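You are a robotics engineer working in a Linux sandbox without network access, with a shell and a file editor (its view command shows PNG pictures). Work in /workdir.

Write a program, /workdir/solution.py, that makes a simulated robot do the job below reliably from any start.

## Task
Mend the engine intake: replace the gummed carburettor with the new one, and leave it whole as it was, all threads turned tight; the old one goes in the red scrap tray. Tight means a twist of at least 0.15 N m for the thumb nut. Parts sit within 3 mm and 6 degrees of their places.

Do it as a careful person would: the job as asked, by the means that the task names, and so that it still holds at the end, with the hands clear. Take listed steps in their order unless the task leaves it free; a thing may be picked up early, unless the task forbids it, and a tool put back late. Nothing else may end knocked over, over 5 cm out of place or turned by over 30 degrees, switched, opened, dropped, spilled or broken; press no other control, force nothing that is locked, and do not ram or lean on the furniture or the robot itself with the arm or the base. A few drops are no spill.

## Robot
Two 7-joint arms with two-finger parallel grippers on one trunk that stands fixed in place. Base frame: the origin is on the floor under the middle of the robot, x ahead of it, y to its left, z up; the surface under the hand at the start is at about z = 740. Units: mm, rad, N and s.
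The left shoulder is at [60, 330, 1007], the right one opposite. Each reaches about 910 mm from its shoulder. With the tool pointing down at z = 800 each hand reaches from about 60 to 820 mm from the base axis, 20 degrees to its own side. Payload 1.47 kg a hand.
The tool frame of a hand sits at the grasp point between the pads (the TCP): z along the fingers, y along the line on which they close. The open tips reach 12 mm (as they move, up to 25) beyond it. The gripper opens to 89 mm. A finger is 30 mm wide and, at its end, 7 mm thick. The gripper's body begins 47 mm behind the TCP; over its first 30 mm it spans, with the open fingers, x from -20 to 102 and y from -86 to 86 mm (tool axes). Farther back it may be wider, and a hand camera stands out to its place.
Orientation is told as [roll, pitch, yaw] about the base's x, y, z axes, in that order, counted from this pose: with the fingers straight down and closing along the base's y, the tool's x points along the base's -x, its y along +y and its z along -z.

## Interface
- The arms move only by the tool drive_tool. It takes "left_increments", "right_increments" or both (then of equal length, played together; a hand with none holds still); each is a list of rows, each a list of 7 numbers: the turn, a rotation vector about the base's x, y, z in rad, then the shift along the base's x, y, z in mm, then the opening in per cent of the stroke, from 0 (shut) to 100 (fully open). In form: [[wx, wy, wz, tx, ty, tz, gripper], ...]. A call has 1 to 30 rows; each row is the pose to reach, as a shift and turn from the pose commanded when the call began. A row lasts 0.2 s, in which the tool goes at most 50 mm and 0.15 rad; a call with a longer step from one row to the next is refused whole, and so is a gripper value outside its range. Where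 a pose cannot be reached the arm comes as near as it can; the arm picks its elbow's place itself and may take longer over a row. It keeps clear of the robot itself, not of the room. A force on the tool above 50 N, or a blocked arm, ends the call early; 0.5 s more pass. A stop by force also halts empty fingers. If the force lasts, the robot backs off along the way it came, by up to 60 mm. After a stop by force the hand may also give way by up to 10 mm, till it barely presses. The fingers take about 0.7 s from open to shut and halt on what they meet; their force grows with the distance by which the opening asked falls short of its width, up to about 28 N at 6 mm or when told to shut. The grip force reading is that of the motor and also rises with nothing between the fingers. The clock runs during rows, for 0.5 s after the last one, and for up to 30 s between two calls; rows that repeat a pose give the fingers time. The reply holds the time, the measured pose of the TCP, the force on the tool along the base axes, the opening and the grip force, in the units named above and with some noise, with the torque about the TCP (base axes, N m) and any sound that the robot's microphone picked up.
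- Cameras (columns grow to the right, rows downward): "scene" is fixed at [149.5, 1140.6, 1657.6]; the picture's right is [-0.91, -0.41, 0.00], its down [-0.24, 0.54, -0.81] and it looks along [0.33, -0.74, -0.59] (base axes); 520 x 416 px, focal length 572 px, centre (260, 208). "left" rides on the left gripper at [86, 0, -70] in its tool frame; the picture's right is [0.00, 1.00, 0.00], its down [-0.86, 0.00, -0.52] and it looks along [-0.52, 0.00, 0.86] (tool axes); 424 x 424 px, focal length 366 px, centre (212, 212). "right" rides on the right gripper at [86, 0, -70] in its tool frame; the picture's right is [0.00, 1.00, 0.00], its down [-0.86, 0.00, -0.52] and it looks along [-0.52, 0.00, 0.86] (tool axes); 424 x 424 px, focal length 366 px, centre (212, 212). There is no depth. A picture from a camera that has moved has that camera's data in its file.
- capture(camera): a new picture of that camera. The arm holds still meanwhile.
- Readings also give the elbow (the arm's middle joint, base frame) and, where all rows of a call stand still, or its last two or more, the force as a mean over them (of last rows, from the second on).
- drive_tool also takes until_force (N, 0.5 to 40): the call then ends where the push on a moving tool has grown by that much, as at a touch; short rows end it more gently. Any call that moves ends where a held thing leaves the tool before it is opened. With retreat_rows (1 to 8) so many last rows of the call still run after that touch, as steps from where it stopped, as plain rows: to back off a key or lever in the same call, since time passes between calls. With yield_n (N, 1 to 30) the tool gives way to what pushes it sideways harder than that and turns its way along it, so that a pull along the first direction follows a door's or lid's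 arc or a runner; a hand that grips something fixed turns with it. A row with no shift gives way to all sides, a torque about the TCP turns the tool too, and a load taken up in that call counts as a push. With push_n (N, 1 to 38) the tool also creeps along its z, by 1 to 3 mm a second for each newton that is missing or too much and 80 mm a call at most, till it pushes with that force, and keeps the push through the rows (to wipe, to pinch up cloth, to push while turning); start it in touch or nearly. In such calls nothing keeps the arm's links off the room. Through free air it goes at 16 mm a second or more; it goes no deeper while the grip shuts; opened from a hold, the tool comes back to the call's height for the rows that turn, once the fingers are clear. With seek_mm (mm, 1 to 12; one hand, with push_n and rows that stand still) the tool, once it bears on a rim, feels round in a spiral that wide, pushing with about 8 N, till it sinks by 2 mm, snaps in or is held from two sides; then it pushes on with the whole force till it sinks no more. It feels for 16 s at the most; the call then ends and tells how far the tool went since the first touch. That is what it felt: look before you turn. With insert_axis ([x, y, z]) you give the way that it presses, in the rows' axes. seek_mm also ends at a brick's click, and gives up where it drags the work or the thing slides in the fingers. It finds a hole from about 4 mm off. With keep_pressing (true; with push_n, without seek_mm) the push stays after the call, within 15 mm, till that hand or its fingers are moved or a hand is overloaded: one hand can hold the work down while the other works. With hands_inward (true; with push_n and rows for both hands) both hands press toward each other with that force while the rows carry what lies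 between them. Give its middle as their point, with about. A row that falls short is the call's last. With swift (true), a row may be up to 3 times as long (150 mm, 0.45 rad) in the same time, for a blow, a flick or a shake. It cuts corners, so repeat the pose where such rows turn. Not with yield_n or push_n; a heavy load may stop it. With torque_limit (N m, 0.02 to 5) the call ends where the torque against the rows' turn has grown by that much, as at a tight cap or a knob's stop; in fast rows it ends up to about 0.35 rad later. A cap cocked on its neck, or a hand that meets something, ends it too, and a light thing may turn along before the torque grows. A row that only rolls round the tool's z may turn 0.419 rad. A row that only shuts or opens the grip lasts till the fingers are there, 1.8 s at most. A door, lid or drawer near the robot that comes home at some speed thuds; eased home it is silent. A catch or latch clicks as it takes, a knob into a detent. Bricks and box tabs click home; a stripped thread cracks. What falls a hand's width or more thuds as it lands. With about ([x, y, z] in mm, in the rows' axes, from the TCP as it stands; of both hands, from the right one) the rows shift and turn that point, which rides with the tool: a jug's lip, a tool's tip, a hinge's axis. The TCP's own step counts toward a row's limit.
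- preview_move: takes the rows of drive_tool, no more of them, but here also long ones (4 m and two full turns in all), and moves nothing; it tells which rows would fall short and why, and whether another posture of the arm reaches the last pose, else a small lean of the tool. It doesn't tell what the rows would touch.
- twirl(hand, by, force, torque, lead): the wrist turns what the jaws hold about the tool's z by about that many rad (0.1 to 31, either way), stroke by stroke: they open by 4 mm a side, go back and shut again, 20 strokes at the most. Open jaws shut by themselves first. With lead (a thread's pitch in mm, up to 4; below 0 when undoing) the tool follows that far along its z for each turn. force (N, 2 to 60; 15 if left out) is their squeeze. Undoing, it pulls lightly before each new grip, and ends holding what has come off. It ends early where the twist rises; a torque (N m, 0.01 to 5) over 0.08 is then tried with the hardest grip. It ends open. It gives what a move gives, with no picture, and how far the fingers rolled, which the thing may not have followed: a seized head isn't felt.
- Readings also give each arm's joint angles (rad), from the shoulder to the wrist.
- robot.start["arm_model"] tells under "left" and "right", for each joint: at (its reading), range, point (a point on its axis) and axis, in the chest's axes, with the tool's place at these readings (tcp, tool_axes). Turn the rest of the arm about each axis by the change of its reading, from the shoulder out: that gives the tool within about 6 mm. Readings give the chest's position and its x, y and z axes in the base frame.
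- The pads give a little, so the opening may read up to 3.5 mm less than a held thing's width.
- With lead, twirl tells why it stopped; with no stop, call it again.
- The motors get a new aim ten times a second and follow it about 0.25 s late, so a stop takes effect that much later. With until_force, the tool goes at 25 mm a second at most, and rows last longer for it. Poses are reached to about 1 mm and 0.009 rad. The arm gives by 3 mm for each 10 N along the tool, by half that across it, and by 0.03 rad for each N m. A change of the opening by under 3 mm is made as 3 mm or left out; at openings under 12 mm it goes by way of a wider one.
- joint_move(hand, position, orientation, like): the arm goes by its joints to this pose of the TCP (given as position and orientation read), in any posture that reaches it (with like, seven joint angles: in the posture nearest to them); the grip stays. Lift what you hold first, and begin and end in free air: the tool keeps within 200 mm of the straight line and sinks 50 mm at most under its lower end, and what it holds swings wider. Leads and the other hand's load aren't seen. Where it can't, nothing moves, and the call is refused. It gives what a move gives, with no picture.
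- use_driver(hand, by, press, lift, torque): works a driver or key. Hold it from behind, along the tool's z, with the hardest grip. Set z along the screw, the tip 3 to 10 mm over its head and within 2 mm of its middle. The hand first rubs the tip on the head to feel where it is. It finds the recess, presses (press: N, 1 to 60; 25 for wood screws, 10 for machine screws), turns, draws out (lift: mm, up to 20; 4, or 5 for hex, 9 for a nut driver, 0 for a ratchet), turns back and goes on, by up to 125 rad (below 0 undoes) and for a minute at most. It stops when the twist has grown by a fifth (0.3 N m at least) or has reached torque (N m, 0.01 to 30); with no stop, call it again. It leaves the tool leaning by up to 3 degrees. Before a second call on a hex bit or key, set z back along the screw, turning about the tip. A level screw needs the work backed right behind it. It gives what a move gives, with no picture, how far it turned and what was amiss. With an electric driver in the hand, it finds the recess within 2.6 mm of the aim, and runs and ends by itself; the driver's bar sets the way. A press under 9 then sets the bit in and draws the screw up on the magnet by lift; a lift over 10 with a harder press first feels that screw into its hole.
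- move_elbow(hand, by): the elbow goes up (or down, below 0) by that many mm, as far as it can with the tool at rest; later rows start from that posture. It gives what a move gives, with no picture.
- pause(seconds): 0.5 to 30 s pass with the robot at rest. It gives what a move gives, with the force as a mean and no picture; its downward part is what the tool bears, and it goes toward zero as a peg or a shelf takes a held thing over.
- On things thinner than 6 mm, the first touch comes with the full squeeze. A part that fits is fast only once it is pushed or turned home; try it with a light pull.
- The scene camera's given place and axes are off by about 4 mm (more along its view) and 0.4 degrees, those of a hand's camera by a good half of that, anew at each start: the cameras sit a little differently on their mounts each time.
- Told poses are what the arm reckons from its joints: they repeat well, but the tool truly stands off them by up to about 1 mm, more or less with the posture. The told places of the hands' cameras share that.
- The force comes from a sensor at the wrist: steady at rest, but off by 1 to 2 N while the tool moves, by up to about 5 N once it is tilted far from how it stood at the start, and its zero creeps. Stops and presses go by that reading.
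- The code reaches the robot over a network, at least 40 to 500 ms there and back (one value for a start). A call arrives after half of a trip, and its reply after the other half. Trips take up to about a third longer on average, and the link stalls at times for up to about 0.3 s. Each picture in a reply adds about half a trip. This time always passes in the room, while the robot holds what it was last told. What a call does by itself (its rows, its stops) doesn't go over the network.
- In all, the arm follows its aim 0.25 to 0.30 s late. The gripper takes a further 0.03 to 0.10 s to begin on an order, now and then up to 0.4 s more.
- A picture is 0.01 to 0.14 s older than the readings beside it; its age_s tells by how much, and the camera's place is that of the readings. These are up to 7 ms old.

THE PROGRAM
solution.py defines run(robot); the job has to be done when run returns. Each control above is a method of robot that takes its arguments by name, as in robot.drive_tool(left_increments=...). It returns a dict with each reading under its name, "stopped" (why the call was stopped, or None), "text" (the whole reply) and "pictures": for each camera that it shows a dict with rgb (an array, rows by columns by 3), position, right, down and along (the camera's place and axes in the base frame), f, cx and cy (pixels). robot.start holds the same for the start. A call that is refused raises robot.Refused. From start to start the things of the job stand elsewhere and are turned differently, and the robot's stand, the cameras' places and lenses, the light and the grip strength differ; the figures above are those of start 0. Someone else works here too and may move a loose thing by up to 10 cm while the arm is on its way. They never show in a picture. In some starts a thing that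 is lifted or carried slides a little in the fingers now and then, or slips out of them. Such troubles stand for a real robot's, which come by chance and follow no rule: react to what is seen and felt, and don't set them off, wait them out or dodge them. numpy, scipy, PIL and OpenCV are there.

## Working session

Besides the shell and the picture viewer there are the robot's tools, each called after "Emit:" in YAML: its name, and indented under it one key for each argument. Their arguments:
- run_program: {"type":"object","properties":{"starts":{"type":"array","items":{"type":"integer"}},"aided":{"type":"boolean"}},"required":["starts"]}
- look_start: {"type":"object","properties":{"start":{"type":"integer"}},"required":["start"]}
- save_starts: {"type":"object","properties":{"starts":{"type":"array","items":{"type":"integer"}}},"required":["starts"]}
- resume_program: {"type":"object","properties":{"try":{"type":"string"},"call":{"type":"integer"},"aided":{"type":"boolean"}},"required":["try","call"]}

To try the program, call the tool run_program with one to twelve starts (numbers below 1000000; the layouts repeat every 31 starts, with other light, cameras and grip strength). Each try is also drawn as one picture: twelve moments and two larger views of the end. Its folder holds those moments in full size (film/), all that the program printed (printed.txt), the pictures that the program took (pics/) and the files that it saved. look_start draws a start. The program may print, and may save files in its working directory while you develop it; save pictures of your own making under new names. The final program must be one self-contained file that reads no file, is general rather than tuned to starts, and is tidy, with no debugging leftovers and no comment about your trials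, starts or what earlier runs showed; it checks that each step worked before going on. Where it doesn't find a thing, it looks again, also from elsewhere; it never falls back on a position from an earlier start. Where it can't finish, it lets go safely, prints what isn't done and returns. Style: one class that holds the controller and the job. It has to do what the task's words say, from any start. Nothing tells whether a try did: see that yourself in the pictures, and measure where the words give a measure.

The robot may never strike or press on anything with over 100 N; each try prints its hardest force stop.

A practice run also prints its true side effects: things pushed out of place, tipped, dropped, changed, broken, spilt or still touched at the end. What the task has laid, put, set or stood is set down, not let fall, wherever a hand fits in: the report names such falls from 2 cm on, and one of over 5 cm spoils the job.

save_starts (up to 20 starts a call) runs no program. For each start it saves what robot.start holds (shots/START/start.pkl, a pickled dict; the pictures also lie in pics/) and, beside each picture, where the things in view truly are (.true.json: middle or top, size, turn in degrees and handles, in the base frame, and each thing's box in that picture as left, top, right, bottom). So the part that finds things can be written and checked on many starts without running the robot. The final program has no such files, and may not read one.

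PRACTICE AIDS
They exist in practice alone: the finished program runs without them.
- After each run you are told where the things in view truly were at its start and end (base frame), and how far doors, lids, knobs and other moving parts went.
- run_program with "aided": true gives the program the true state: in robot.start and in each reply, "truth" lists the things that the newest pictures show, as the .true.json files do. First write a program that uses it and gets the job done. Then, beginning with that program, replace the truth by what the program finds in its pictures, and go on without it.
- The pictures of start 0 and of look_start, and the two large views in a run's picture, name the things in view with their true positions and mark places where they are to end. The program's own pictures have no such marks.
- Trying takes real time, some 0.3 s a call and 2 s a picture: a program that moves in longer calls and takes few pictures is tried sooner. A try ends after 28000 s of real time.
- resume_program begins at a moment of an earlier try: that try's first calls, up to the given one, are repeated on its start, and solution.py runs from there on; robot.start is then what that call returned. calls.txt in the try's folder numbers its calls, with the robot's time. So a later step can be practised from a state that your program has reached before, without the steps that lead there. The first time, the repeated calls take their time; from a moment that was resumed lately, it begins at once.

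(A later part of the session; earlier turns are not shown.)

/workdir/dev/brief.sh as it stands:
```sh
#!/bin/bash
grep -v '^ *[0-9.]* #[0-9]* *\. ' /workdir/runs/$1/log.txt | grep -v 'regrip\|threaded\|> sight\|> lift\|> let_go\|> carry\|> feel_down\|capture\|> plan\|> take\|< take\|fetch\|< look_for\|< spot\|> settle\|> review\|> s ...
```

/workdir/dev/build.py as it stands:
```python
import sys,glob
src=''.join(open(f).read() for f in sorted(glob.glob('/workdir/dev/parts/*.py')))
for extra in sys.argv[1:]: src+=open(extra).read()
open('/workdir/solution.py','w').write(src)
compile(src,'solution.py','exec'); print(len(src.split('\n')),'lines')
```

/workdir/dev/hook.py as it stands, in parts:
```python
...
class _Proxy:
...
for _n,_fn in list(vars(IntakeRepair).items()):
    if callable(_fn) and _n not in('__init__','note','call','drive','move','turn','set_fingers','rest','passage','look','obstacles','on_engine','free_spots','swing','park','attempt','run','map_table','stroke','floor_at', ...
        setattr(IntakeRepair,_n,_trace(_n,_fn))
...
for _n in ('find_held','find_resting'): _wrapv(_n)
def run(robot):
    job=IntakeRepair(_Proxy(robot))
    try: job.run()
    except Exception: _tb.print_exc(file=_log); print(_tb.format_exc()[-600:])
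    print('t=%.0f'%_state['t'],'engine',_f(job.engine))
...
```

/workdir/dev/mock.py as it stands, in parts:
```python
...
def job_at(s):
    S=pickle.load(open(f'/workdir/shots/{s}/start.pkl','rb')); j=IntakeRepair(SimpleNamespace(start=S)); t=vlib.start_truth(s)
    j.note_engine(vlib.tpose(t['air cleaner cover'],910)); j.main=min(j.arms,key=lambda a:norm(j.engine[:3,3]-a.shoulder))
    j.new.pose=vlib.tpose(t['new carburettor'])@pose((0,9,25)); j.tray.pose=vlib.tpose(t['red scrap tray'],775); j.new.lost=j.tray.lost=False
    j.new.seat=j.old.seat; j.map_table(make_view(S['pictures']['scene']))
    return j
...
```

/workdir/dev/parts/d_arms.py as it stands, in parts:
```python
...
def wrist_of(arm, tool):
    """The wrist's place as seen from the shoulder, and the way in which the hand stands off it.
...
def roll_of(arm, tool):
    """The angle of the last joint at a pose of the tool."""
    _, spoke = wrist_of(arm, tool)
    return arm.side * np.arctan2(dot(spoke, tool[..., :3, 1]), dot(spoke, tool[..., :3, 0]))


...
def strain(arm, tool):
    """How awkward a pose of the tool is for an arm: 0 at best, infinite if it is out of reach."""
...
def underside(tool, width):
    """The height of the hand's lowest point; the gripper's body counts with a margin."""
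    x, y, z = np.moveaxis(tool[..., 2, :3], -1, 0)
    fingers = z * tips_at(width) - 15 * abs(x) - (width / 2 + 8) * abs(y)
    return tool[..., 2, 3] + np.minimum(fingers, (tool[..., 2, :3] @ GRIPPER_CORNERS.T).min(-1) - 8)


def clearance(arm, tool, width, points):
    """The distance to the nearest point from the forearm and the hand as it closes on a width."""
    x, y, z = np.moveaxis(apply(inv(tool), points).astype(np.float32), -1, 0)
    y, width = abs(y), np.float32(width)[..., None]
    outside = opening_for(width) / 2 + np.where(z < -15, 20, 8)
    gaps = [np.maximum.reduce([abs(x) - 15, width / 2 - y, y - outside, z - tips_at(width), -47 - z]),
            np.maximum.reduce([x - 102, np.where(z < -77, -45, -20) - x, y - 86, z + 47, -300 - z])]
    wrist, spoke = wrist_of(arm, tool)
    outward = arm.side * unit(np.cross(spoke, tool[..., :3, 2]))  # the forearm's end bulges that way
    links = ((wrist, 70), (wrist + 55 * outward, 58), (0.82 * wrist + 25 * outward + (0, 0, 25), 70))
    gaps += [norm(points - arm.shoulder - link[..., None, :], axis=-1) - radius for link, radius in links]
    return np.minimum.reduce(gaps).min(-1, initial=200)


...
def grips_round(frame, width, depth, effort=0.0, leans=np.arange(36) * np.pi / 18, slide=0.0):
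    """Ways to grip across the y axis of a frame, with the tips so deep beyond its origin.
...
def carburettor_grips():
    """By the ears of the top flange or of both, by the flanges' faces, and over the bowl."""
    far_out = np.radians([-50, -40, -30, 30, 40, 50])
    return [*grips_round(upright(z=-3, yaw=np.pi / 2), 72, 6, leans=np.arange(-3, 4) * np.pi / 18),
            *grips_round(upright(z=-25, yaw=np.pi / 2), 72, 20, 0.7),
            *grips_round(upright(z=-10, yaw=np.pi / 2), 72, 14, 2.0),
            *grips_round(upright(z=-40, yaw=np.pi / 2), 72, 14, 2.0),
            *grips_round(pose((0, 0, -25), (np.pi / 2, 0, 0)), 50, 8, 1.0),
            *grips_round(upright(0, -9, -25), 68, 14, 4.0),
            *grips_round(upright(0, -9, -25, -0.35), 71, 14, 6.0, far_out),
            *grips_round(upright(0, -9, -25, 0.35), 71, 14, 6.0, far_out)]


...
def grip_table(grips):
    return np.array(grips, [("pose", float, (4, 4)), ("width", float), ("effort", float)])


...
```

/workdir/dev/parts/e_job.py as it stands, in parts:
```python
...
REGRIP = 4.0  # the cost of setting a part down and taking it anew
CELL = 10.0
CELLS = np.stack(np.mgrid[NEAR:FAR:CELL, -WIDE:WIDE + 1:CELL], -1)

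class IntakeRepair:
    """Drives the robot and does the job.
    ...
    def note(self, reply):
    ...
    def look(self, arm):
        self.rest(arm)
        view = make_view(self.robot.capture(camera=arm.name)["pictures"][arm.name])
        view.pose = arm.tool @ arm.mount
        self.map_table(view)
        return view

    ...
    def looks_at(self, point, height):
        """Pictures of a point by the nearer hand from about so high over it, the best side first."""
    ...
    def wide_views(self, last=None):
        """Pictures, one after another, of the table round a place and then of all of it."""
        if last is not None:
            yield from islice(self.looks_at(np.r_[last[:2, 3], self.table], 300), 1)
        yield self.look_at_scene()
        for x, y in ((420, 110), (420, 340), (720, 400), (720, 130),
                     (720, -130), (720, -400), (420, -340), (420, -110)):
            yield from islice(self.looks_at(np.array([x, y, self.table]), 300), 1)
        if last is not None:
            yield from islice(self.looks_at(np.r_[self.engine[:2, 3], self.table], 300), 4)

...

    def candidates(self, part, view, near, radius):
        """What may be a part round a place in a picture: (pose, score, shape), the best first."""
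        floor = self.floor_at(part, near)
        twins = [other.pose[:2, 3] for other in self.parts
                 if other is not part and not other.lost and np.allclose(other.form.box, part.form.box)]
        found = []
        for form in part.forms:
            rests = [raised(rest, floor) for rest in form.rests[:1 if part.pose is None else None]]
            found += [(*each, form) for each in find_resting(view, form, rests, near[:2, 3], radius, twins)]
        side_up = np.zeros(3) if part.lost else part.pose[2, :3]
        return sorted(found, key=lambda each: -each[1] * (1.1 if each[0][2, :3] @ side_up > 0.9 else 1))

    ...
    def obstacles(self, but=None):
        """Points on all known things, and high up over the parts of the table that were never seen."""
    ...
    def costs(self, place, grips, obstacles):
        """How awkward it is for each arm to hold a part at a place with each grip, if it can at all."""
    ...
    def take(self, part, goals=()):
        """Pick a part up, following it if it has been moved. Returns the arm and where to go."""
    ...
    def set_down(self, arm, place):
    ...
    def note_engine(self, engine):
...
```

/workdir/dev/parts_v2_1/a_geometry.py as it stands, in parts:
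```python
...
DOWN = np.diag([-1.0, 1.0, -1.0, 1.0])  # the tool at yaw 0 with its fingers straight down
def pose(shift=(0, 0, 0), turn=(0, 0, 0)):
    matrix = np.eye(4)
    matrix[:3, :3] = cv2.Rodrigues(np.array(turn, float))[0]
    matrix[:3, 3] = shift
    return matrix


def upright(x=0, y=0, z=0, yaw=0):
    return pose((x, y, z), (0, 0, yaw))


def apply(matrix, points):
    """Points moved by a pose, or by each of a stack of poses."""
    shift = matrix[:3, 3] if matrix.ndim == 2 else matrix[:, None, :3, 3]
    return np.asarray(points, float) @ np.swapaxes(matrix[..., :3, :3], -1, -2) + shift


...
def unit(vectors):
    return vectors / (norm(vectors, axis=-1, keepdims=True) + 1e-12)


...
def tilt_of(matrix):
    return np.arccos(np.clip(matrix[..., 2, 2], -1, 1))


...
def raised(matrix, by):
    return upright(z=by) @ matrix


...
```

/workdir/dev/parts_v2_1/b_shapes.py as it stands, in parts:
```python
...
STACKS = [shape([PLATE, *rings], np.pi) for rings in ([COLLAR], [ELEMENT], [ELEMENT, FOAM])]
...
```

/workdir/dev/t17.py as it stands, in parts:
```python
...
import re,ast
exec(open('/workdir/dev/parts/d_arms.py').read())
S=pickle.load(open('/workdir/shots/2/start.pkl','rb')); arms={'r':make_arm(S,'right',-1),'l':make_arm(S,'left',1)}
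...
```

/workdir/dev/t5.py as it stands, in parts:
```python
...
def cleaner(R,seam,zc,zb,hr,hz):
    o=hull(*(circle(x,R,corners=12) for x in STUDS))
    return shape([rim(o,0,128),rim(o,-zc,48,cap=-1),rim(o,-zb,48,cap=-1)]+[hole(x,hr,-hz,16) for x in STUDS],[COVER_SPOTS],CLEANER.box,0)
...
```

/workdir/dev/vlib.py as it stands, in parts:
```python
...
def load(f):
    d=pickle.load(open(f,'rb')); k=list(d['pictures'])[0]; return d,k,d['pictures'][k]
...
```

```bash
cd /workdir/dev; cat > t18.py <<'E'
from mock import *
j=job_at(3); p=j.new; arm=j.arms[0]; ob=j.obstacles(but=p)
def show(name,grips):
    g=grip_table(grips); tools=p.pose@g['pose']
    st=strain(arm,tools); st2=strain(arm,raised(tools,50)); w,sp=wrist_of(arm,tools)
    gap=underside(tools,g['width'])-j.table
    room=clearance(arm,tools,g['width'],ob)
    for i in range(len(g)):
        if norm(w[i])<680 and tilt_of(tools[i]@DOWN)<1.3 and abs(roll_of(arm,tools[i]))<2.6: print(name,'tilt %.0f span %.0f wz %.0f strain %.1f %.1f gap %.0f room %.0f roll %.2f'%(np.degrees(tilt_of(tools[i]@DOWN)),norm(w[i]),w[i][2]+1007-740,st[i],st2[i],gap[i],room[i],roll_of(arm,tools[i])),w[i]+arm.shoulder)
for y in (0,-0.2,0.2,-0.35,0.35,-0.5,0.5):
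    show('y%.2f'%y,grips_round(upright(0,-9,-25,y),71,14,6.0,np.radians(np.arange(-70,71,5))))
E
python3 t18.py
```

```text
y0.00 tilt 25 span 668 wz 221 strain inf inf gap 6 room -5 roll 0.06 [702.61 154.83 960.6 ]
y0.00 tilt 30 span 653 wz 205 strain inf inf gap 5 room -25 roll 0.07 [686.9  159.38 944.64]
y0.00 tilt 35 span 640 wz 187 strain inf 2.9 gap 5 room -42 roll 0.09 [672.76 164.1  927.36]
y0.00 tilt 40 span 630 wz 169 strain 4.1 3.8 gap 5 room -49 roll 0.14 [660.87 170.57 909.05]
y0.00 tilt 45 span 623 wz 152 strain inf 4.6 gap 4 room -51 roll 0.32 [654.52 185.56 891.57]
y0.00 tilt 55 span 679 wz 230 strain inf inf gap -37 room -29 roll -0.19 [716.47 161.85 970.18]
y0.00 tilt 60 span 663 wz 216 strain inf inf gap -46 room -29 roll -0.15 [699.17 162.33 955.71]
y0.00 tilt 65 span 646 wz 193 strain inf inf gap -54 room -35 roll -0.45 [685.8  188.13 933.09]
y0.00 tilt 70 span 636 wz 181 strain inf inf gap -61 room -31 roll -0.22 [670.47 174.71 920.58]
y-0.20 tilt 25 span 669 wz 222 strain inf inf gap 6 room -15 roll -0.27 [706.56 164.05 961.7 ]
y-0.20 tilt 30 span 655 wz 207 strain inf inf gap 5 room -38 roll -0.32 [690.92 167.19 946.46]
y-0.20 tilt 35 span 642 wz 191 strain inf inf gap 5 room -49 roll -0.39 [676.44 167.9  930.51]
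y-0.20 tilt 40 span 633 wz 176 strain 4.0 3.7 gap 5 room -45 roll -0.54 [663.39 162.97 915.52]
y-0.20 tilt 45 span 631 wz 169 strain 5.1 4.6 gap 4 room -20 roll -0.90 [655.2  144.38 909.08]
y-0.20 tilt 45 span 631 wz 169 strain 5.5 5.4 gap -19 room -57 roll 2.24 [655.2  144.38 909.08]
y-0.20 tilt 50 span 648 wz 190 strain inf inf gap 5 room -30 roll -1.64 [668.41 120.3  930.35]
y-0.20 tilt 50 span 648 wz 190 strain inf inf gap -28 room -56 roll 1.50 [668.41 120.3  930.35]
y-0.20 tilt 55 span 657 wz 206 strain inf inf gap 5 room -48 roll -2.20 [682.5  129.59 945.61]
y-0.20 tilt 55 span 657 wz 206 strain inf inf gap -37 room -65 roll 0.94 [682.5  129.59 945.61]
y-0.20 tilt 60 span 648 wz 197 strain inf inf gap 5 room -56 roll -2.35 [675.92 140.81 936.87]
y-0.20 tilt 60 span 648 wz 197 strain inf inf gap -46 room -61 roll 0.79 [675.92 140.81 936.87]
y-0.20 tilt 65 span 638 wz 182 strain inf inf gap 5 room -57 roll -2.40 [665.28 148.93 922.17]
y-0.20 tilt 65 span 638 wz 182 strain inf inf gap -54 room -49 roll 0.74 [665.28 148.93 922.17]
y-0.20 tilt 70 span 631 wz 171 strain inf inf gap 2 room -66 roll -2.57 [660.05 162.31 911.01]
y-0.20 tilt 70 span 631 wz 171 strain inf inf gap -61 room -61 roll 0.57 [660.05 162.31 911.01]
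y0.20 tilt 25 span 671 wz 223 strain inf inf gap 6 room 11 roll 0.39 [702.84 144.13 962.9 ]
y0.20 tilt 30 span 657 wz 208 strain inf inf gap 5 room -4 roll 0.45 [688.18 149.21 948.37]
y0.20 tilt 35 span 644 wz 194 strain inf inf gap 5 room -17 roll 0.55 [675.99 156.02 933.61]
y0.20 tilt 35 span 644 wz 194 strain inf inf gap 0 room -17 roll -2.59 [675.99 156.02 933.61]
y0.20 tilt 40 span 636 wz 180 strain 3.9 3.6 gap 5 room -26 roll 0.70 [667.46 165.58 920.12]
y0.20 tilt 40 span 636 wz 180 strain 4.7 4.5 gap -9 room -26 roll -2.44 [667.46 165.58 920.12]
y0.20 tilt 45 span 633 wz 175 strain 4.9 4.6 gap 4 room -36 roll 1.03 [668.36 181.51 914.78]
y0.20 tilt 45 span 633 wz 175 strain 5.1 4.9 gap -19 room -36 roll -2.12 [668.36 181.51 914.78]
y0.20 tilt 50 span 640 wz 184 strain inf inf gap 5 room -44 roll 1.52 [679.32 192.12 923.64]
y0.20 tilt 50 span 640 wz 184 strain inf inf gap -28 room -44 roll -1.62 [679.32 192.12 923.64]
y0.20 tilt 55 span 645 wz 192 strain inf inf gap 5 room -35 roll 1.95 [684.49 186.56 932.35]
y0.20 tilt 55 span 645 wz 192 strain inf inf gap -37 room -35 roll -1.19 [684.49 186.56 932.35]
y0.20 tilt 60 span 641 wz 188 strain inf inf gap 5 room -30 roll 2.18 [677.99 178.51 928.34]
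y0.20 tilt 60 span 641 wz 188 strain inf inf gap -46 room -30 roll -0.96 [677.99 178.51 928.34]
y0.20 tilt 65 span 635 wz 179 strain inf inf gap 5 room -26 roll 2.33 [667.97 171.73 918.49]
y0.20 tilt 65 span 635 wz 179 strain inf inf gap -54 room -26 roll -0.81 [667.97 171.73 918.49]
y0.20 tilt 70 span 629 wz 167 strain inf inf gap 2 room -16 roll 2.48 [657.78 163.54 907.21]
y0.20 tilt 70 span 629 wz 167 strain inf inf gap -61 room -17 roll -0.66 [657.78 163.54 907.21]
y-0.35 tilt 25 span 673 wz 225 strain inf inf gap 6 room -18 roll -0.50 [712.45 171.03 964.53]
y-0.35 tilt 30 span 659 wz 211 strain inf inf gap 5 room -41 roll -0.59 [697.84 174.2  950.88]
y-0.35 tilt 30 span 659 wz 211 strain inf inf gap 5 room -41 roll 2.56 [697.84 174.2  950.88]
y-0.35 tilt 35 span 648 wz 197 strain inf inf gap 5 room -52 roll -0.70 [684.62 174.66 937.37]
y-0.35 tilt 35 span 648 wz 197 strain inf inf gap 0 room -52 roll 2.44 [684.62 174.66 937.37]
y-0.35 tilt 40 span 639 wz 185 strain inf 3.5 gap 5 room -46 roll -0.85 [673.34 172.02 925.27]
y-0.35 tilt 40 span 639 wz 185 strain inf 4.1 gap -9 room -46 roll 2.29 [673.34 172.02 925.27]
y-0.35 tilt 45 span 635 wz 179 strain 4.7 4.4 gap 4 room -33 roll -1.11 [666.07 163.59 918.96]
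y-0.35 tilt 45 span 635 wz 179 strain 4.8 4.5 gap -19 room -58 roll 2.03 [666.07 163.59 918.96]
y-0.35 tilt 50 span 637 wz 182 strain inf 5.5 gap 5 room -28 roll -1.48 [665.89 154.78 921.45]
y-0.35 tilt 50 span 637 wz 182 strain inf 5.5 gap -28 room -55 roll 1.66 [665.89 154.78 921.45]
y-0.35 tilt 55 span 639 wz 185 strain inf inf gap 5 room -47 roll -1.83 [668.84 155.56 925.05]
y-0.35 tilt 55 span 639 wz 185 strain inf inf gap -37 room -72 roll 1.31 [668.84 155.56 925.05]
y-0.35 tilt 60 span 637 wz 182 strain inf inf gap 5 room -55 roll -2.07 [668.69 163.85 922.32]
y-0.35 tilt 60 span 637 wz 182 strain inf inf gap -46 room -61 roll 1.07 [668.69 163.85 922.32]
y-0.35 tilt 65 span 632 wz 175 strain inf inf gap 5 room -57 roll -2.25 [665.82 174.59 914.4 ]
y-0.35 tilt 65 span 632 wz 175 strain inf inf gap -54 room -63 roll 0.89 [665.82 174.59 914.4 ]
y-0.35 tilt 70 span 628 wz 164 strain inf inf gap 2 room -73 roll -2.40 [662.07 186.14 903.42]
y-0.35 tilt 70 span 628 wz 164 strain inf inf gap -61 room -70 roll 0.74 [662.07 186.14 903.42]
y0.35 tilt 25 span 676 wz 226 strain inf inf gap 6 room 26 roll 0.61 [705.33 134.37 966.37]
y0.35 tilt 25 span 676 wz 226 strain inf inf gap 6 room 21 roll -2.53 [705.33 134.37 966.37]
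y0.35 tilt 30 span 662 wz 214 strain inf inf gap 5 room 15 roll 0.70 [691.5  138.2  953.56]
y0.35 tilt 30 span 662 wz 214 strain inf inf gap 5 room 15 roll -2.44 [691.5  138.2  953.56]
y0.35 tilt 35 span 651 wz 201 strain inf inf gap 5 room 7 roll 0.82 [680.16 143.42 941.13]
y0.35 tilt 35 span 651 wz 201 strain inf inf gap 0 room 7 roll -2.32 [680.16 143.42 941.13]
y0.35 tilt 40 span 643 wz 190 strain inf inf gap 5 room -2 roll 0.98 [671.71 149.7  930.11]
y0.35 tilt 40 span 643 wz 190 strain inf inf gap -9 room -2 roll -2.16 [671.71 149.7  930.11]
y0.35 tilt 45 span 637 wz 182 strain inf 4.2 gap 4 room -10 roll 1.17 [666.47 156.18 921.82]
y0.35 tilt 45 span 637 wz 182 strain inf 4.3 gap -19 room -10 roll -1.97 [666.47 156.18 921.82]
y0.35 tilt 50 span 636 wz 181 strain inf 5.1 gap 5 room -16 roll 1.48 [667.15 161.89 920.95]
y0.35 tilt 50 span 636 wz 181 strain inf 5.2 gap -28 room -16 roll -1.67 [667.15 161.89 920.95]
y0.35 tilt 55 span 636 wz 181 strain inf 6.0 gap 5 room -15 roll 1.77 [667.09 160.75 921.24]
y0.35 tilt 55 span 636 wz 181 strain inf 6.0 gap -37 room -15 roll -1.37 [667.09 160.75 921.24]
y0.35 tilt 60 span 635 wz 178 strain inf inf gap 5 room -9 roll 2.00 [663.34 154.79 918.03]
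y0.35 tilt 60 span 635 wz 178 strain inf inf gap -46 room -9 roll -1.14 [663.34 154.79 918.03]
y0.35 tilt 65 span 632 wz 171 strain inf inf gap 5 room -0 roll 2.18 [656.66 147.15 910.58]
y0.35 tilt 65 span 632 wz 171 strain inf inf gap -54 room -0 roll -0.96 [656.66 147.15 910.58]
y0.35 tilt 70 span 628 wz 160 strain inf inf gap 2 room 10 roll 2.32 [648.59 139.2  899.79]
y0.35 tilt 70 span 628 wz 160 strain inf inf gap -61 room 4 roll -0.82 [648.59 139.2  899.79]
y-0.50 tilt 25 span 679 wz 229 strain inf inf gap 6 room -16 roll -0.72 [720.67 178.46 968.53]
y-0.50 tilt 25 span 679 wz 229 strain inf inf gap 6 room -16 roll 2.42 [720.67 178.46 968.53]
y-0.50 tilt 30 span 666 wz 217 strain inf inf gap 5 room -39 roll -0.82 [707.67 182.88 956.58]
y-0.50 tilt 30 span 666 wz 217 strain inf inf gap 5 room -39 roll 2.32 [707.67 182.88 956.58]
y-0.50 tilt 35 span 656 wz 205 strain inf inf gap 5 room -56 roll -0.94 [696.12 185.22 945.09]
y-0.50 tilt 35 span 656 wz 205 strain inf inf gap 0 room -56 roll 2.20 [696.12 185.22 945.09]
y-0.50 tilt 40 span 647 wz 195 strain inf inf gap 5 room -48 roll -1.09 [686.45 185.85 934.83]
y-0.50 tilt 40 span 647 wz 195 strain inf inf gap -9 room -48 roll 2.05 [686.45 185.85 934.83]
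y-0.50 tilt 45 span 641 wz 186 strain inf 4.0 gap 4 room -39 roll -1.26 [679.   185.68 926.39]
y-0.50 tilt 45 span 641 wz 186 strain inf 4.0 gap -19 room -59 roll 1.88 [679.   185.68 926.39]
y-0.50 tilt 50 span 637 wz 181 strain inf 4.8 gap 5 room -43 roll -1.47 [674.35 185.56 920.73]
y-0.50 tilt 50 span 637 wz 181 strain inf 4.8 gap -28 room -56 roll 1.67 [674.35 185.56 920.73]
y-0.50 tilt 55 span 636 wz 179 strain inf 5.6 gap 5 room -48 roll -1.72 [673.24 187.22 918.49]
y-0.50 tilt 55 span 636 wz 179 strain inf 5.6 gap -37 room -70 roll 1.42 [673.24 187.22 918.49]
y-0.50 tilt 60 span 635 wz 174 strain 6.5 6.3 gap 5 room -57 roll -1.94 [672.46 193.5  914.17]
y-0.50 tilt 60 span 635 wz 174 strain 6.5 6.3 gap -46 room -62 roll 1.20 [672.46 193.5  914.17]
y-0.50 tilt 65 span 632 wz 167 strain 7.4 7.2 gap 5 room -57 roll -2.11 [670.89 202.6  906.55]
y-0.50 tilt 65 span 632 wz 167 strain 7.1 6.9 gap -54 room -57 roll 1.03 [670.89 202.6  906.55]
y-0.50 tilt 70 span 630 wz 156 strain 8.3 8.0 gap 2 room -70 roll -2.25 [668.51 212.82 895.77]
y-0.50 tilt 70 span 630 wz 156 strain 7.6 7.4 gap -61 room -67 roll 0.89 [668.51 212.82 895.77]
y0.50 tilt 30 span 671 wz 220 strain inf inf gap 5 room 33 roll 0.92 [696.36 124.6  959.52]
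y0.50 tilt 30 span 671 wz 220 strain inf inf gap 5 room 21 roll -2.22 [696.36 124.6  959.52]
y0.50 tilt 35 span 660 wz 209 strain inf inf gap 5 room 25 roll 1.04 [685.3  126.83 948.76]
y0.50 tilt 35 span 660 wz 209 strain inf inf gap 0 room 21 roll -2.10 [685.3  126.83 948.76]
y0.50 tilt 40 span 652 wz 199 strain inf inf gap 5 room 19 roll 1.18 [676.34 129.26 938.95]
y0.50 tilt 40 span 652 wz 199 strain inf inf gap -9 room 19 roll -1.96 [676.34 129.26 938.95]
y0.50 tilt 45 span 646 wz 190 strain inf inf gap 4 room 16 roll 1.34 [669.22 131.05 930.39]
y0.50 tilt 45 span 646 wz 190 strain inf inf gap -19 room 16 roll -1.80 [669.22 131.05 930.39]
y0.50 tilt 50 span 641 wz 183 strain inf 4.5 gap 5 room 15 roll 1.51 [663.36 131.33 922.89]
y0.50 tilt 50 span 641 wz 183 strain inf 4.5 gap -28 room 15 roll -1.63 [663.36 131.33 922.89]
y0.50 tilt 55 span 638 wz 176 strain inf 5.2 gap 5 room 17 roll 1.68 [658.25 129.54 916.13]
y0.50 tilt 55 span 638 wz 176 strain inf 5.2 gap -37 room 17 roll -1.46 [658.25 129.54 916.13]
y0.50 tilt 60 span 636 wz 171 strain inf 5.9 gap 5 room 22 roll 1.88 [654.15 125.15 910.65]
y0.50 tilt 60 span 636 wz 171 strain inf 5.9 gap -46 room 13 roll -1.26 [654.15 125.15 910.65]
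y0.50 tilt 65 span 634 wz 163 strain 6.9 6.7 gap 5 room 21 roll 2.04 [648.63 118.68 902.55]
y0.50 tilt 65 span 634 wz 163 strain 6.7 6.5 gap -54 room -5 roll -1.10 [648.63 118.68 902.55]
y0.50 tilt 70 span 633 wz 152 strain 7.8 7.6 gap 2 room 21 roll 2.18 [642.12 111.46 891.62]
y0.50 tilt 70 span 633 wz 152 strain 7.3 7.0 gap -61 room -19 roll -0.96 [642.12 111.46 891.62]
```

```bash
cd /workdir/dev; cat > t18.py <<'E'
from mock import *
j=job_at(3); p=j.new; arm=j.arms[0]; ob=j.obstacles(but=p)
for P,O in (([867.9,105.6,797.0],[0.007,0.704,2.906]),([867.2,104.2,793.8],[0.009,0.702,2.908]),([869.4,105.7,798.4],[0.005,0.705,2.906])):
    T=pose(P,Rotation.from_euler('xyz',O).as_rotvec())@DOWN
    w,sp=wrist_of(arm,T); out=unit(np.cross(sp,T[:3,2])); st=apply(j.engine,[(-27,0,7.5)])[0]-arm.shoulder-w
    print(w+arm.shoulder,'lateral %.1f radial %.1f'%(st@out,norm(st-out*(st@out))),'room',clearance(arm,T,68,ob))
E
python3 t18.py; sed -n 223p ../runs/022_start3/calls.txt | cut -c1-300
```

```text
[658.58 165.34 936.28] lateral 79.2 radial 23.8 room -39.33715825657623
[658.27 164.3  933.52] lateral 80.4 radial 21.3 room -39.89638665278976
[659.93 165.35 937.5 ] lateral 78.6 radial 25.6 room -38.344928690429356
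223 392.8 s drive_tool
```

```bash
cd /workdir; python3 - <<'E'
p='/workdir/dev/parts/d_arms.py'; s=open(p).read()
s=s.replace("((wrist, 70), (wrist + 55 * outward, 58), (0.82 * wrist + 25 * outward + (0, 0, 25), 70))","((wrist, 70), (wrist + 42 * outward, 54), (0.82 * wrist + 20 * outward + (0, 0, 25), 70))")
s=s.replace('''    far_out = np.radians([-50, -40, -30, 30, 40, 50])
''','''    far_out = np.radians([-50, -45, -40, -30, 30, 40, 45, 50])
''')
s=s.replace('''            *grips_round(upright(0, -9, -25, -0.35), 71, 14, 6.0, far_out),
            *grips_round(upright(0, -9, -25, 0.35), 71, 14, 6.0, far_out)]''','''            *(grip for skew in (-0.5, -0.33, 0.33, 0.5)
              for grip in grips_round(upright(0, -9, -25, skew), 70, 10, 4 + 6 * abs(skew), far_out))]''')
open(p,'w').write(s)
p='/workdir/dev/hook.py'; s=open(p).read()
s=s.replace('''def run(robot):
    job=IntakeRepair(_Proxy(robot))
''','''_FORMS={k:v for k,v in list(globals().items()) if isinstance(v,SimpleNamespace)}
_FORMS.update({'STACKS%d'%i:f for i,f in enumerate(STACKS)})
class _P(_pk.Pickler):
    def persistent_id(s,o):
        return next((k for k,v in _FORMS.items() if v is o),None) if isinstance(o,SimpleNamespace) else None
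class _U(_pk.Unpickler):
    def persistent_load(s,k): return _FORMS[k]
def _dump(job):
    with open('state_%d.pkl'%_state['n'],'wb') as f: _P(f).dump({k:v for k,v in vars(job).items() if k not in('robot','first_views')})
def _load(robot,path):
    j=IntakeRepair.__new__(IntakeRepair); vars(j).update(_U(open(path,'rb')).load()); j.robot=_Proxy(robot); j.first_views=[]
    _state['n']=int(path.split('_')[-1][:-4]); return j
def _dumping(name):
    fn=getattr(IntakeRepair,name)
    def f(self,*a): _dump(self); return fn(self,*a)
    setattr(IntakeRepair,name,f)
for _n in ('attempt','recover'): _dumping(_n)
def run(robot):
    job=IntakeRepair(_Proxy(robot))
''')
open(p,'w').write(s)
E
cd dev; cat > t18.py <<'E'
from mock import *
j=job_at(3); p=j.new; arm=j.arms[0]; j.cleaner.lost=True
for n in j.nuts: n.lost=True
ob=j.obstacles(but=p)
c=j.costs(p.pose,p.grips,ob)[0]
for i in np.argsort(c)[:6]:
    g=p.grips[i]; T=p.pose@g['pose']; print(c[i],g['effort'],np.degrees(tilt_of(T@DOWN)),norm(wrist_of(arm,T)[0]),norm(wrist_of(arm,T)[1]),clearance(arm,T,g['width'],ob),roll_of(arm,T))
E
python3 t18.py; grep -n "< sight True" ../runs/022_start3/log.txt | head -20 | cut -c1-120; sed -n '1,30p' ../runs/022_start3/log.txt | grep -n "spot\|look_for" 
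```

```text
10.74637138295105 5.98 45.0 634.1121083996713 0.4024496670166083 13.956836877833808 1.1963824384981796
12.122444956309888 5.98 45.0 632.3583992976602 0.328881253894921 8.27184886775305 -1.1363315117105026
12.791682763992526 5.98 50.0 634.2891187510312 0.3700427750855674 8.438757719524276 1.523098982507581
inf 5.98 40.00000000000001 936.5353121407147 0.9653666983545665 84.30889129638672 0.29217345911224324
inf 5.98 40.00000000000001 936.5353121407147 0.9653666983545665 84.30889129638672 -2.84941919447755
inf 5.98 29.999999999999993 894.9901012035346 0.9937773187314555 76.96733093261719 0.29627524223520274
56:  45.0 #29    < sight True (868.8 101.8 789.5 y167.0 t0.0) 
72:  59.4 #35    < sight True (605.3 -103.4 774.5 y98.9 t0.0) 
177: 162.7 #96     < sight True (500.1 190.9 757.5 y-90.1 t0.0) 
278: 264.1 #156     < sight True (580.3 80.8 757.5 y-89.8 t0.0) 
290: 273.8 #161   < sight True (679.6 269.5 909.5 y89.9 t0.0) mounted
317: 296.7 #174   < sight True (449.5 79.9 783.5 y149.8 t0.0) 
328: 304.4 #179  < sight True (679.8 270.0 865.5 y89.9 t0.0) mounted
340: 317.3 #185    < sight True (605.7 -103.3 774.5 y98.9 t0.0) 
354: 328.4 #191    < sight True (680.1 270.0 865.5 y89.7 t0.0) mounted
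380: 353.4 #204   < sight True (596.2 -105.1 793.5 y98.8 t0.0) 
391: 365.4 #210    < sight True (605.5 -103.1 774.5 y99.0 t0.0) 
402: 372.4 #215    < sight True (596.4 -104.1 793.5 y99.3 t0.0) 
418: 388.8 #221     < sight True (869.2 101.9 789.5 y167.0 t0.0) 
445: 407.6 #230     < sight True (869.1 102.0 789.5 y167.0 t0.0) 
472: 426.2 #239     < sight True (869.1 101.6 789.5 y166.9 t0.0) 
499: 444.3 #248     < sight True (868.9 101.6 789.5 y166.9 t0.0) 
526: 461.4 #257     < sight True (869.3 101.5 789.5 y167.0 t0.0) 
553: 479.7 #266     < sight True (869.0 101.6 789.5 y166.9 t0.0) 
580: 497.9 #275     < sight True (869.1 102.0 789.5 y167.0 t0.0) 
607: 514.7 #284     < sight True (869.0 101.7 789.5 y166.9 t0.0) 
```

```bash
cd /workdir; cat > dev/x13.py <<'E'

def run(robot):
    S=_pk.load(open('/workdir/shots/3/start.pkl','rb')); P=_Proxy(robot); P.start=S
    j=IntakeRepair(P); j.note(robot.start)
    for a in j.arms: a.aim=a.tool
    j.arms[0].parked=True; j.main=j.arms[0]
    j.note_engine(upright(679.7,269.9,909.5,np.pi/2)); j.new.seat=j.old.seat; j.surveyed=True
    R=np.radians
    for p,T in ((j.new,upright(868.8,101.8,789.5,R(167))),(j.tray,upright(605.5,-103.1,774.5,R(99))),(j.old,upright(596.4,-104.1,793.5,R(99.3))),(j.nuts[0],upright(500.1,190.9,757.5)),(j.nuts[1],upright(580.3,80.8,757.5)),(j.cleaner,upright(449.5,79.9,783.5,R(149.8)))):
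        p.pose,p.lost,p.mounted=T,False,False
    j.bare|=norm(CELLS-(420,-90),axis=2)<130
    j.bare|=norm(CELLS-(800,150),axis=2)<200
    try:
        arm,goal=j.take(j.new,[j.new.seat]); j.look(arm); j.set_down(arm,goal)
    except Exception: _tb.print_exc(file=_log)
E
python3 dev/build.py dev/hook.py dev/x13.py
```

```text
1592 lines
```

Emit:
resume_program:
  try: "022_start3"
  call: 215
  aided: true

```text
start 3: the program ran to its end; ended at 421 s after 22 calls; force stops 0; side effects: none; picture: runs/023_start3/film.png
truly, at the start (base frame, mm): heat insulator middle [680.0, 270.0, 809.0], turned 90.0 degrees; new carburettor middle [872.0, 111.0, 765.0], turned 167.0 degrees; filter base middle [680.0, 270.0, 874.0], turned 90.0 degrees; air cleaner cover middle [680.0, 270.0, 891.0], turned 90.0 degrees; thumb nut middle [680.0, 243.0, 919.0], turned 90.0 degrees; thumb nut middle [680.0, 297.0, 919.0], turned 90.0 degrees; gummed carburettor middle [689.0, 270.0, 841.0], turned 90.0 degrees; red scrap tray top [607.0, -106.0, 744.0], turned 99.0 degrees; scrap tray middle [607.0, -106.0, 757.0], turned 99.0 degrees; leaflet middle [424.0, 550.0, 873.0], turned 92.0 degrees
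truly, at the end (base frame, mm): heat insulator middle [680.0, 270.0, 809.0], turned 90.0 degrees; new carburettor middle [423.0, -97.0, 765.0], turned 30.0 degrees; filter base middle [450.0, 81.0, 748.0], turned 150.0 degrees; air cleaner cover middle [450.0, 80.0, 765.0], turned 150.0 degrees; thumb nut middle [501.0, 191.0, 749.0], turned 125.0 degrees; thumb nut middle [581.0, 80.0, 749.0], turned 124.0 degrees; gummed carburettor middle [605.0, -104.0, 769.0], turned 99.0 degrees; red scrap tray top [607.0, -106.0, 744.0], turned 99.0 degrees; scrap tray middle [607.0, -106.0, 757.0], turned 99.0 degrees
```

```bash
cd /workdir; cut -c1-230 runs/023_start3/log.txt | grep -v TRUE; ls runs/023_start3/pics
```

```text
   0.0 #0 > note_engine (679.7 269.9 909.5 y90.0 t0.0)
   0.0 #0 > take new carburettor [(679.7 269.9 865.5 y90.0 t0.0)]
   0.0 #0  > plan new carburettor [(679.7 269.9 865.5 y90.0 t0.0)]
   0.0 #0  < plan [left,grip(5.7 -7.1 -19.0 y18.9 t45.0) w70 e6.0,(420.0 -90.0 789.5 y30.0 t0.0)] 8.3s
 382.9 #1  . drive r 4  [619.2, -63.1, 1039.9] [0.0, 0.0, -1.897] F [0.2, -0.6, 0.0] T 0.0 w 88.8 q 0.04 -0.789 
 385.3 #2  . joint r 0  [279.5, -349.8, 1139.5] [0.005, 0.0, -1.496] F [-0.2, -0.5, -0.3] T 0.0 w 88.8 q -0.017 -1.716 
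 388.6 #3  . joint l 0  [862.1, 110.0, 1039.6] [-0.002, 0.782, -3.041] F [1.1, 0.0, -0.7] T 0.03 w 88.8 q -0.257 0.555 
 391.2 #4  . drive l 9  [864.9, 109.4, 838.0] [-0.002, 0.784, -3.041] F [1.0, 0.0, -0.8] T 0.03 w 88.8 q -0.34 0.737 
 392.2 #5  . pause l 0  [864.9, 109.6, 838.2] [-0.002, 0.784, -3.041] F [1.1, 0.0, -0.6] T 0.03 w 88.8 q -0.34 0.735 
 392.2 #6  capture left 1
 392.2 #6  > sight new carburettor view (868.8 101.8 789.5 y167.0 t0.0) 25
 392.2 #6   ~ cand new carburettor (868.4 101.9 789.8 y167.0 t0.0)0.70/0 (868.4 101.8 739.6 y-90.0 t180.0)0.51/0 (863.4 104.6 737.7 y0.0 t180.0)0.25/0 (868.2 101.7 739.6 y-135.0 t180.0)0.25/0 0.7s
 392.2 #6  < sight True (868.4 101.9 789.5 y167.0 t0.0) 
 392.2 #6  > grasp left new carburettor (864.5 110.0 770.5 y-174.1 t135.0)
 393.8 #7   . drive l 1  [864.9, 109.7, 838.1] [-0.002, 0.784, -3.041] F [1.1, 0.1, -0.5] T 0.02 w 88.8 q -0.34 0.735 
 397.1 #8   . drive l 3 {'until_force': 5} [864.4, 109.9, 771.7] [0.0, 0.785, -3.041] F [1.1, 0.2, -0.2] T 0.01 w 88.8 q -0.372 0.791 
 398.8 #9   . drive l 1  [864.4, 110.4, 770.4] [-0.004, 0.784, -3.04] F [1.1, 0.2, -0.3] T 0.03 w 71.2 q -0.374 0.792 
 399.9 #10   . pause l 0  [864.4, 110.4, 770.4] [-0.002, 0.784, -3.04] F [1.0, 0.1, -0.3] T 0.03 w 71.2 q -0.374 0.792 
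 399.9 #10   > lift left
 401.5 #11    . drive l 2 {'until_force': 12} [864.3, 110.2, 795.0] [-0.002, 0.782, -3.041] F [1.1, 0.0, -2.9] T 0.04 w 71.2 q -0.361 0.771 
 401.5 #11 < take [left,(420.0 -90.0 789.5 y30.0 t0.0)]
 402.6 #12 . pause l 0  [864.4, 110.1, 795.3] [-0.002, 0.784, -3.04] F [1.1, 0.0, -2.4] T 0.04 w 71.2 q -0.363 0.771 
 402.6 #13 capture left 2
 402.6 #13 > set_down left (420.0 -90.0 789.5 y30.0 t0.0)
 402.6 #13  > carry left (428.7 -93.5 790.4 y49.1 t135.1)
 407.6 #14   . drive l 20  [679.9, 24.3, 826.4] [0.04, 0.304, 2.561] F [0.7, 0.3, -2.1] T -0.02 w 71.2 q 0.316 -0.04 
 412.1 #15   . drive l 20  [486.7, -66.6, 826.6] [0.203, 0.574, 1.332] F [-0.1, 0.4, -1.1] T 0.02 w 71.2 q 0.93 -1.297 
 413.9 #16   . drive l 6  [429.0, -93.8, 790.5] [0.002, 0.785, 0.852] F [0.0, 0.6, -0.8] T 0.04 w 71.2 q 1.035 -1.682 
 413.9 #16  > feel_down left (428.7 -93.5 770.4 y49.1 t135.1) 3
 415.1 #17   . drive l 1 {'until_force': 6} [428.9, -93.1, 776.7] [0.004, 0.785, 0.853] F [-0.1, 0.5, -0.8] T 0.05 w 71.2 q 1.016 -1.693 
 417.3 #18   . drive l 14 {'until_force': 3} [429.2, -93.7, 770.6] [0.002, 0.785, 0.853] F [-0.1, 0.5, 0.9] T 0.06 w 71.2 q 1.007 -1.698 ["stopped in row 8 (left hand): the force on the tool changed by as much as was asked; the co
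 417.3 #18  < feel_down 0.20
 417.3 #18  > let_go left
 418.2 #19   . drive l 1  [429.1, -93.7, 770.6] [0.002, 0.785, 0.853] F [-0.1, 0.7, 1.1] T 0.06 w 88.8 q 1.007 -1.698 
 419.4 #20   . drive l 3  [428.3, -93.1, 840.6] [0.002, 0.784, 0.853] F [-0.4, 0.5, 0.9] T 0.07 w 88.8 q 1.108 -1.644 
 420.5 #21  . pause l 0  [428.6, -93.3, 840.7] [0.002, 0.785, 0.853] F [-0.2, 0.5, 0.9] T 0.06 w 88.8 q 1.108 -1.644 
 420.5 #22  capture left 3
 420.5 #22  > sight new carburettor view (420.5 -90.2 789.7 y29.9 t0.2) 25
 420.5 #22   ~ cand new carburettor (418.4 -89.3 790.4 y29.4 t0.0)0.59/0 (418.4 -89.2 740.2 y-90.0 t180.0)0.51/0 (418.4 -89.1 739.4 y-52.0 t180.0)0.28/0 (415.3 -93.8 787.5 y42.6 t0.0)0.18/0 0.6s
 420.5 #22  < sight True (418.4 -89.3 789.5 y29.4 t0.0) 
254_right.json
254_right.png
261_left.json
261_left.png
268_left.json
268_left.png
278_left.json
278_left.png
```

```bash
cd /workdir; dev/brief.sh 022_start1 175 | grep -n "slipped" | head; dev/brief.sh 022_start1 175 | awk '/slipped/{c++} c>=1' | grep "cand\|< sight\|search\|TRUE new\|TRUE thumb\|slipped" | cut -c1-175 | awk 'NR<=8 || /nut/' | head -50
```

```text
104: 502.0 #263     !! carry the new carb slipped out of the fingers
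105: 502.0 #263    !! hold_over the new carb slipped out of the fingers
106: 502.0 #263   !! mount the new carb slipped out of the fingers
107: 502.0 #263  !! fit_new the new carb slipped out of the fingers
194: 984.7 #472     !! carry the second nut slipped out of the fingers
195: 984.7 #472    !! hold_over the second nut slipped out of the fingers
196: 984.7 #472   !! start_nut the second nut slipped out of the fingers
197: 984.7 #472  !! screw_on the second nut slipped out of the fingers
 502.0 #263     !! carry the new carb slipped out of the fingers
 502.0 #263    !! hold_over the new carb slipped out of the fingers
 502.0 #263   !! mount the new carb slipped out of the fingers
 502.0 #263  !! fit_new the new carb slipped out of the fingers
 504.9 #265  > search new carb
 512.0 #270     ~ cand new carb (635.9 -222.1 851.6 y-169.2 t90.0)0.29/0 (633.2 -244.6 849.1 y-178.2 t90.0)0.29/0 (677.4 -249.4 849.0 y149.8 t90.0)0.28/0 (646.1 -251.5 814.9 y
 512.0 #270    < sight False (614.3 -244.2 878.1 y-108.3 t0.2) 
 524.0 #275     ~ cand new carb (620.8 -211.8 849.8 y19.4 t90.0)0.26/0 (668.3 -191.7 851.6 y55.7 t90.0)0.26/0 (645.0 -211.8 815.1 y0.0 t180.0)0.26/0 (626.8 -218.5 850.5 y29.0 
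 847.8 #404      ~ cand first nut (630.9 -409.1 759.2 y10.0 t0.0)0.76/0 (630.6 -409.8 757.6 y52.5 t40.1)0.48/0 (624.9 -410.7 753.7 y-159.6 t90.0)0.33/0 (633.6 -401.8 753.7 y71
 972.8 #466      ~ cand second nut (480.6 -170.5 759.6 y-11.2 t0.0)0.81/0 (480.2 -169.7 757.6 y-65.9 t40.1)0.51/0 (480.3 -169.9 758.1 y-59.9 t40.1)0.50/0 (479.5 -169.1 742.7 y
 984.7 #472     !! carry the second nut slipped out of the fingers
 984.7 #472    !! hold_over the second nut slipped out of the fingers
 984.7 #472   !! start_nut the second nut slipped out of the fingers
 984.7 #472  !! screw_on the second nut slipped out of the fingers
 987.5 #474  > search second nut
 994.3 #479    ~ cand second nut (510.2 -174.0 758.7 y2.1 t0.0)0.73/0 (659.6 -191.0 752.7 y-166.7 t90.0)0.70/0 (676.8 -190.7 752.8 y-163.1 t90.0)0.65/0 (701.6 -179.9 752.6 y21
1008.4 #483      ~ cand second nut (511.1 -172.8 759.3 y11.8 t0.0)0.66/0 (510.5 -174.1 742.2 y165.4 t180.0)0.45/0 (511.2 -172.8 758.0 y67.0 t40.1)0.43/0 (507.3 -176.9 754.8 y-
1017.4 #488      ~ cand second nut (512.0 -173.5 759.6 y7.7 t0.0)0.81/0 (511.2 -173.3 757.5 y-19.1 t40.1)0.49/0 (511.4 -173.3 757.9 y-10.9 t40.1)0.49/0 (507.1 -170.9 755.1 y15
```

```bash
cd /workdir; python3 - <<'E'
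p='/workdir/dev/parts/e_job.py'; s=open(p).read()
s=s.replace('''        for x, y in ((420, 110), (420, 340), (720, 400), (720, 130),
                     (720, -130), (720, -400), (420, -340), (420, -110)):
            yield from islice(self.looks_at(np.array([x, y, self.table]), 300), 1)
''','''        for point in SURVEY if last is None else sorted(SURVEY, key=lambda each: norm(each - last[:2, 3])):
            yield from islice(self.looks_at(np.r_[point, self.table], 300), 1)
''')
s=s.replace('''CELL = 10.0
''','''SURVEY = np.array([(420, 110), (420, 340), (720, 400), (720, 130),
                   (720, -130), (720, -400), (420, -340), (420, -110)])
CELL = 10.0
''')
s=s.replace('''    def candidates(self, part, view, near, radius):''','''    def behind_engine(self, view, point):
        """Whether the cylinder head stands between a camera and a point."""
        line = point + np.arange(0, 150, 4)[:, None] * unit(view.pose[:3, 3] - point)
        return (abs(apply(inv(self.engine), line) - (0, 0, -137)) < (46, 32, 29)).all(1).any()

    def candidates(self, part, view, near, radius):''')
s=s.replace('''        side_up = np.zeros(3)''','''        found = [each for each in found if not self.behind_engine(view, apply(each[0], each[2].box.mean(0)))]
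        side_up = np.zeros(3)''')
open(p,'w').write(s)
p='/workdir/dev/hook.py'; s=open(p).read()
s=s.replace("'locate','check_way')","'locate','check_way','behind_engine')")
open(p,'w').write(s)
E
python3 dev/build.py dev/hook.py
```

```text
1584 lines
```

Emit:
run_program:
  starts: [34,7,11,13]

```text
start 34: the program ran to its end; ended at 502 s after 247 calls; force stops 1, the hardest at 55 N; side effects: none; picture: runs/024_start34/film.png
truly, at the start (base frame, mm): heat insulator middle [680.0, 270.0, 809.0], turned 90.0 degrees; new carburettor middle [872.0, 111.0, 765.0], turned 167.0 degrees; filter base middle [680.0, 270.0, 874.0], turned 90.0 degrees; air cleaner cover middle [680.0, 270.0, 891.0], turned 90.0 degrees; thumb nut middle [680.0, 243.0, 919.0], turned 90.0 degrees; thumb nut middle [680.0, 297.0, 919.0], turned 90.0 degrees; gummed carburettor middle [689.0, 270.0, 841.0], turned 90.0 degrees; red scrap tray top [607.0, -106.0, 744.0], turned 99.0 degrees
truly, at the end (base frame, mm): heat insulator middle [680.0, 270.0, 809.0], turned 90.0 degrees; new carburettor middle [659.0, 487.0, 765.0], turned 85.0 degrees; air cleaner cover middle [421.0, 121.0, 765.0], turned 150.0 degrees; thumb nut middle [490.0, 220.0, 749.0], turned 123.0 degrees; thumb nut middle [540.0, 100.0, 749.0], turned 124.0 degrees; gummed carburettor middle [606.0, -109.0, 769.0], turned 100.0 degrees; red scrap tray top [607.0, -106.0, 744.0], turned 99.0 degrees; leaflet middle [424.0, 550.0, 873.0], turned 92.0 degrees
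Trouble: the arm was stopped on its way.
Trouble: the arm was stopped on its way.
Trouble: the arm was stopped on its way.
Not done: fitting the new carburettor, fitting the air cleaner, tightening the first thumb nut, tightening the second thumb nut, the last look.
t=502 engine (680.1 270.3 910.2 y90.0 t0.0)

start 7: the program ran to its end; ended at 949 s after 421 calls; force stops 0; side effects: none; picture: runs/024_start7/film.png
truly, at the start (base frame, mm): heat insulator middle [670.0, -120.0, 809.0], turned -90.0 degrees; new carburettor middle [755.0, 88.0, 765.0], turned -85.0 degrees; filter base middle [670.0, -120.0, 874.0], turned -90.0 degrees; air cleaner cover middle [670.0, -120.0, 891.0], turned -90.0 degrees; thumb nut middle [670.0, -93.0, 919.0], turned -90.0 degrees; thumb nut middle [670.0, -147.0, 919.0], turned -90.0 degrees; gummed carburettor middle [661.0, -120.0, 841.0], turned -90.0 degrees; red scrap tray top [577.0, 124.0, 744.0], turned 102.0 degrees; scrap tray middle [577.0, 124.0, 757.0], turned 102.0 degrees
truly, at the end (base frame, mm): heat insulator middle [670.0, -120.0, 809.0], turned -90.0 degrees; new carburettor middle [662.0, -120.0, 841.0], turned -90.0 degrees; filter base middle [670.0, -120.0, 874.0], turned -90.0 degrees; air cleaner cover middle [670.0, -120.0, 891.0], turned -90.0 degrees; thumb nut middle [670.0, -93.0, 919.0], turned 119.0 degrees; thumb nut middle [670.0, -147.0, 919.0], turned 2.0 degrees; gummed carburettor middle [579.0, 126.0, 769.0], turned -78.0 degrees; red scrap tray top [577.0, 124.0, 744.0], turned 102.0 degrees
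The intake is mended.
t=949 engine (669.8 -120.2 910.0 y90.2 t0.0)

start 11: the program ran to its end; ended at 923 s after 472 calls; force stops 0; side effects: none; picture: runs/024_start11/film.png
truly, at the start (base frame, mm): heat insulator middle [670.0, -220.0, 809.0], turned -90.0 degrees; new carburettor middle [775.0, 13.0, 765.0], turned 99.0 degrees; filter base middle [670.0, -220.0, 874.0], turned -90.0 degrees; air cleaner cover middle [670.0, -220.0, 891.0], turned -90.0 degrees; thumb nut middle [670.0, -193.0, 919.0], turned -90.0 degrees; thumb nut middle [670.0, -247.0, 919.0], turned -90.0 degrees; gummed carburettor middle [661.0, -220.0, 841.0], turned -90.0 degrees; red scrap tray top [620.0, 161.0, 744.0], turned -56.0 degrees; scrap tray middle [620.0, 161.0, 757.0], turned -56.0 degrees
truly, at the end (base frame, mm): heat insulator middle [670.0, -220.0, 809.0], turned -90.0 degrees; new carburettor middle [662.0, -220.0, 841.0], turned -90.0 degrees; filter base middle [670.0, -220.0, 874.0], turned -90.0 degrees; air cleaner cover middle [670.0, -220.0, 891.0], turned -90.0 degrees; thumb nut middle [670.0, -193.0, 919.0], turned 161.0 degrees; thumb nut middle [670.0, -247.0, 919.0], turned 170.0 degrees; gummed carburettor middle [618.0, 165.0, 769.0], turned -57.0 degrees; red scrap tray top [620.0, 161.0, 744.0], turned -56.0 degrees
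Trouble: the fingers missed the new carburettor.
The intake is mended.
t=923 engine (670.0 -219.6 911.1 y89.8 t0.0)

start 13: the program ran to its end; ended at 835 s after 425 calls; force stops 0; side effects: none; picture: runs/024_start13/film.png
truly, at the start (base frame, mm): heat insulator middle [670.0, -120.0, 809.0], turned -90.0 degrees; new carburettor middle [707.0, 9.0, 765.0], turned 153.0 degrees; filter base middle [670.0, -120.0, 874.0], turned -90.0 degrees; air cleaner cover middle [670.0, -120.0, 891.0], turned -90.0 degrees; thumb nut middle [670.0, -93.0, 919.0], turned -90.0 degrees; thumb nut middle [670.0, -147.0, 919.0], turned -90.0 degrees; gummed carburettor middle [661.0, -120.0, 841.0], turned -90.0 degrees; red scrap tray top [509.0, 72.0, 744.0], turned -92.0 degrees
truly, at the end (base frame, mm): heat insulator middle [670.0, -120.0, 809.0], turned -90.0 degrees; new carburettor middle [662.0, -120.0, 841.0], turned -90.0 degrees; filter base middle [671.0, -120.0, 874.0], turned -90.0 degrees; air cleaner cover middle [671.0, -120.0, 890.0], turned -90.0 degrees; thumb nut middle [670.0, -93.0, 919.0], turned 103.0 degrees; thumb nut middle [670.0, -147.0, 919.0], turned -77.0 degrees; gummed carburettor middle [507.0, 69.0, 769.0], turned -92.0 degrees; red scrap tray top [509.0, 72.0, 744.0], turned -92.0 degrees
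The intake is mended.
t=835 engine (669.5 -119.5 908.7 y90.1 t0.0)
```

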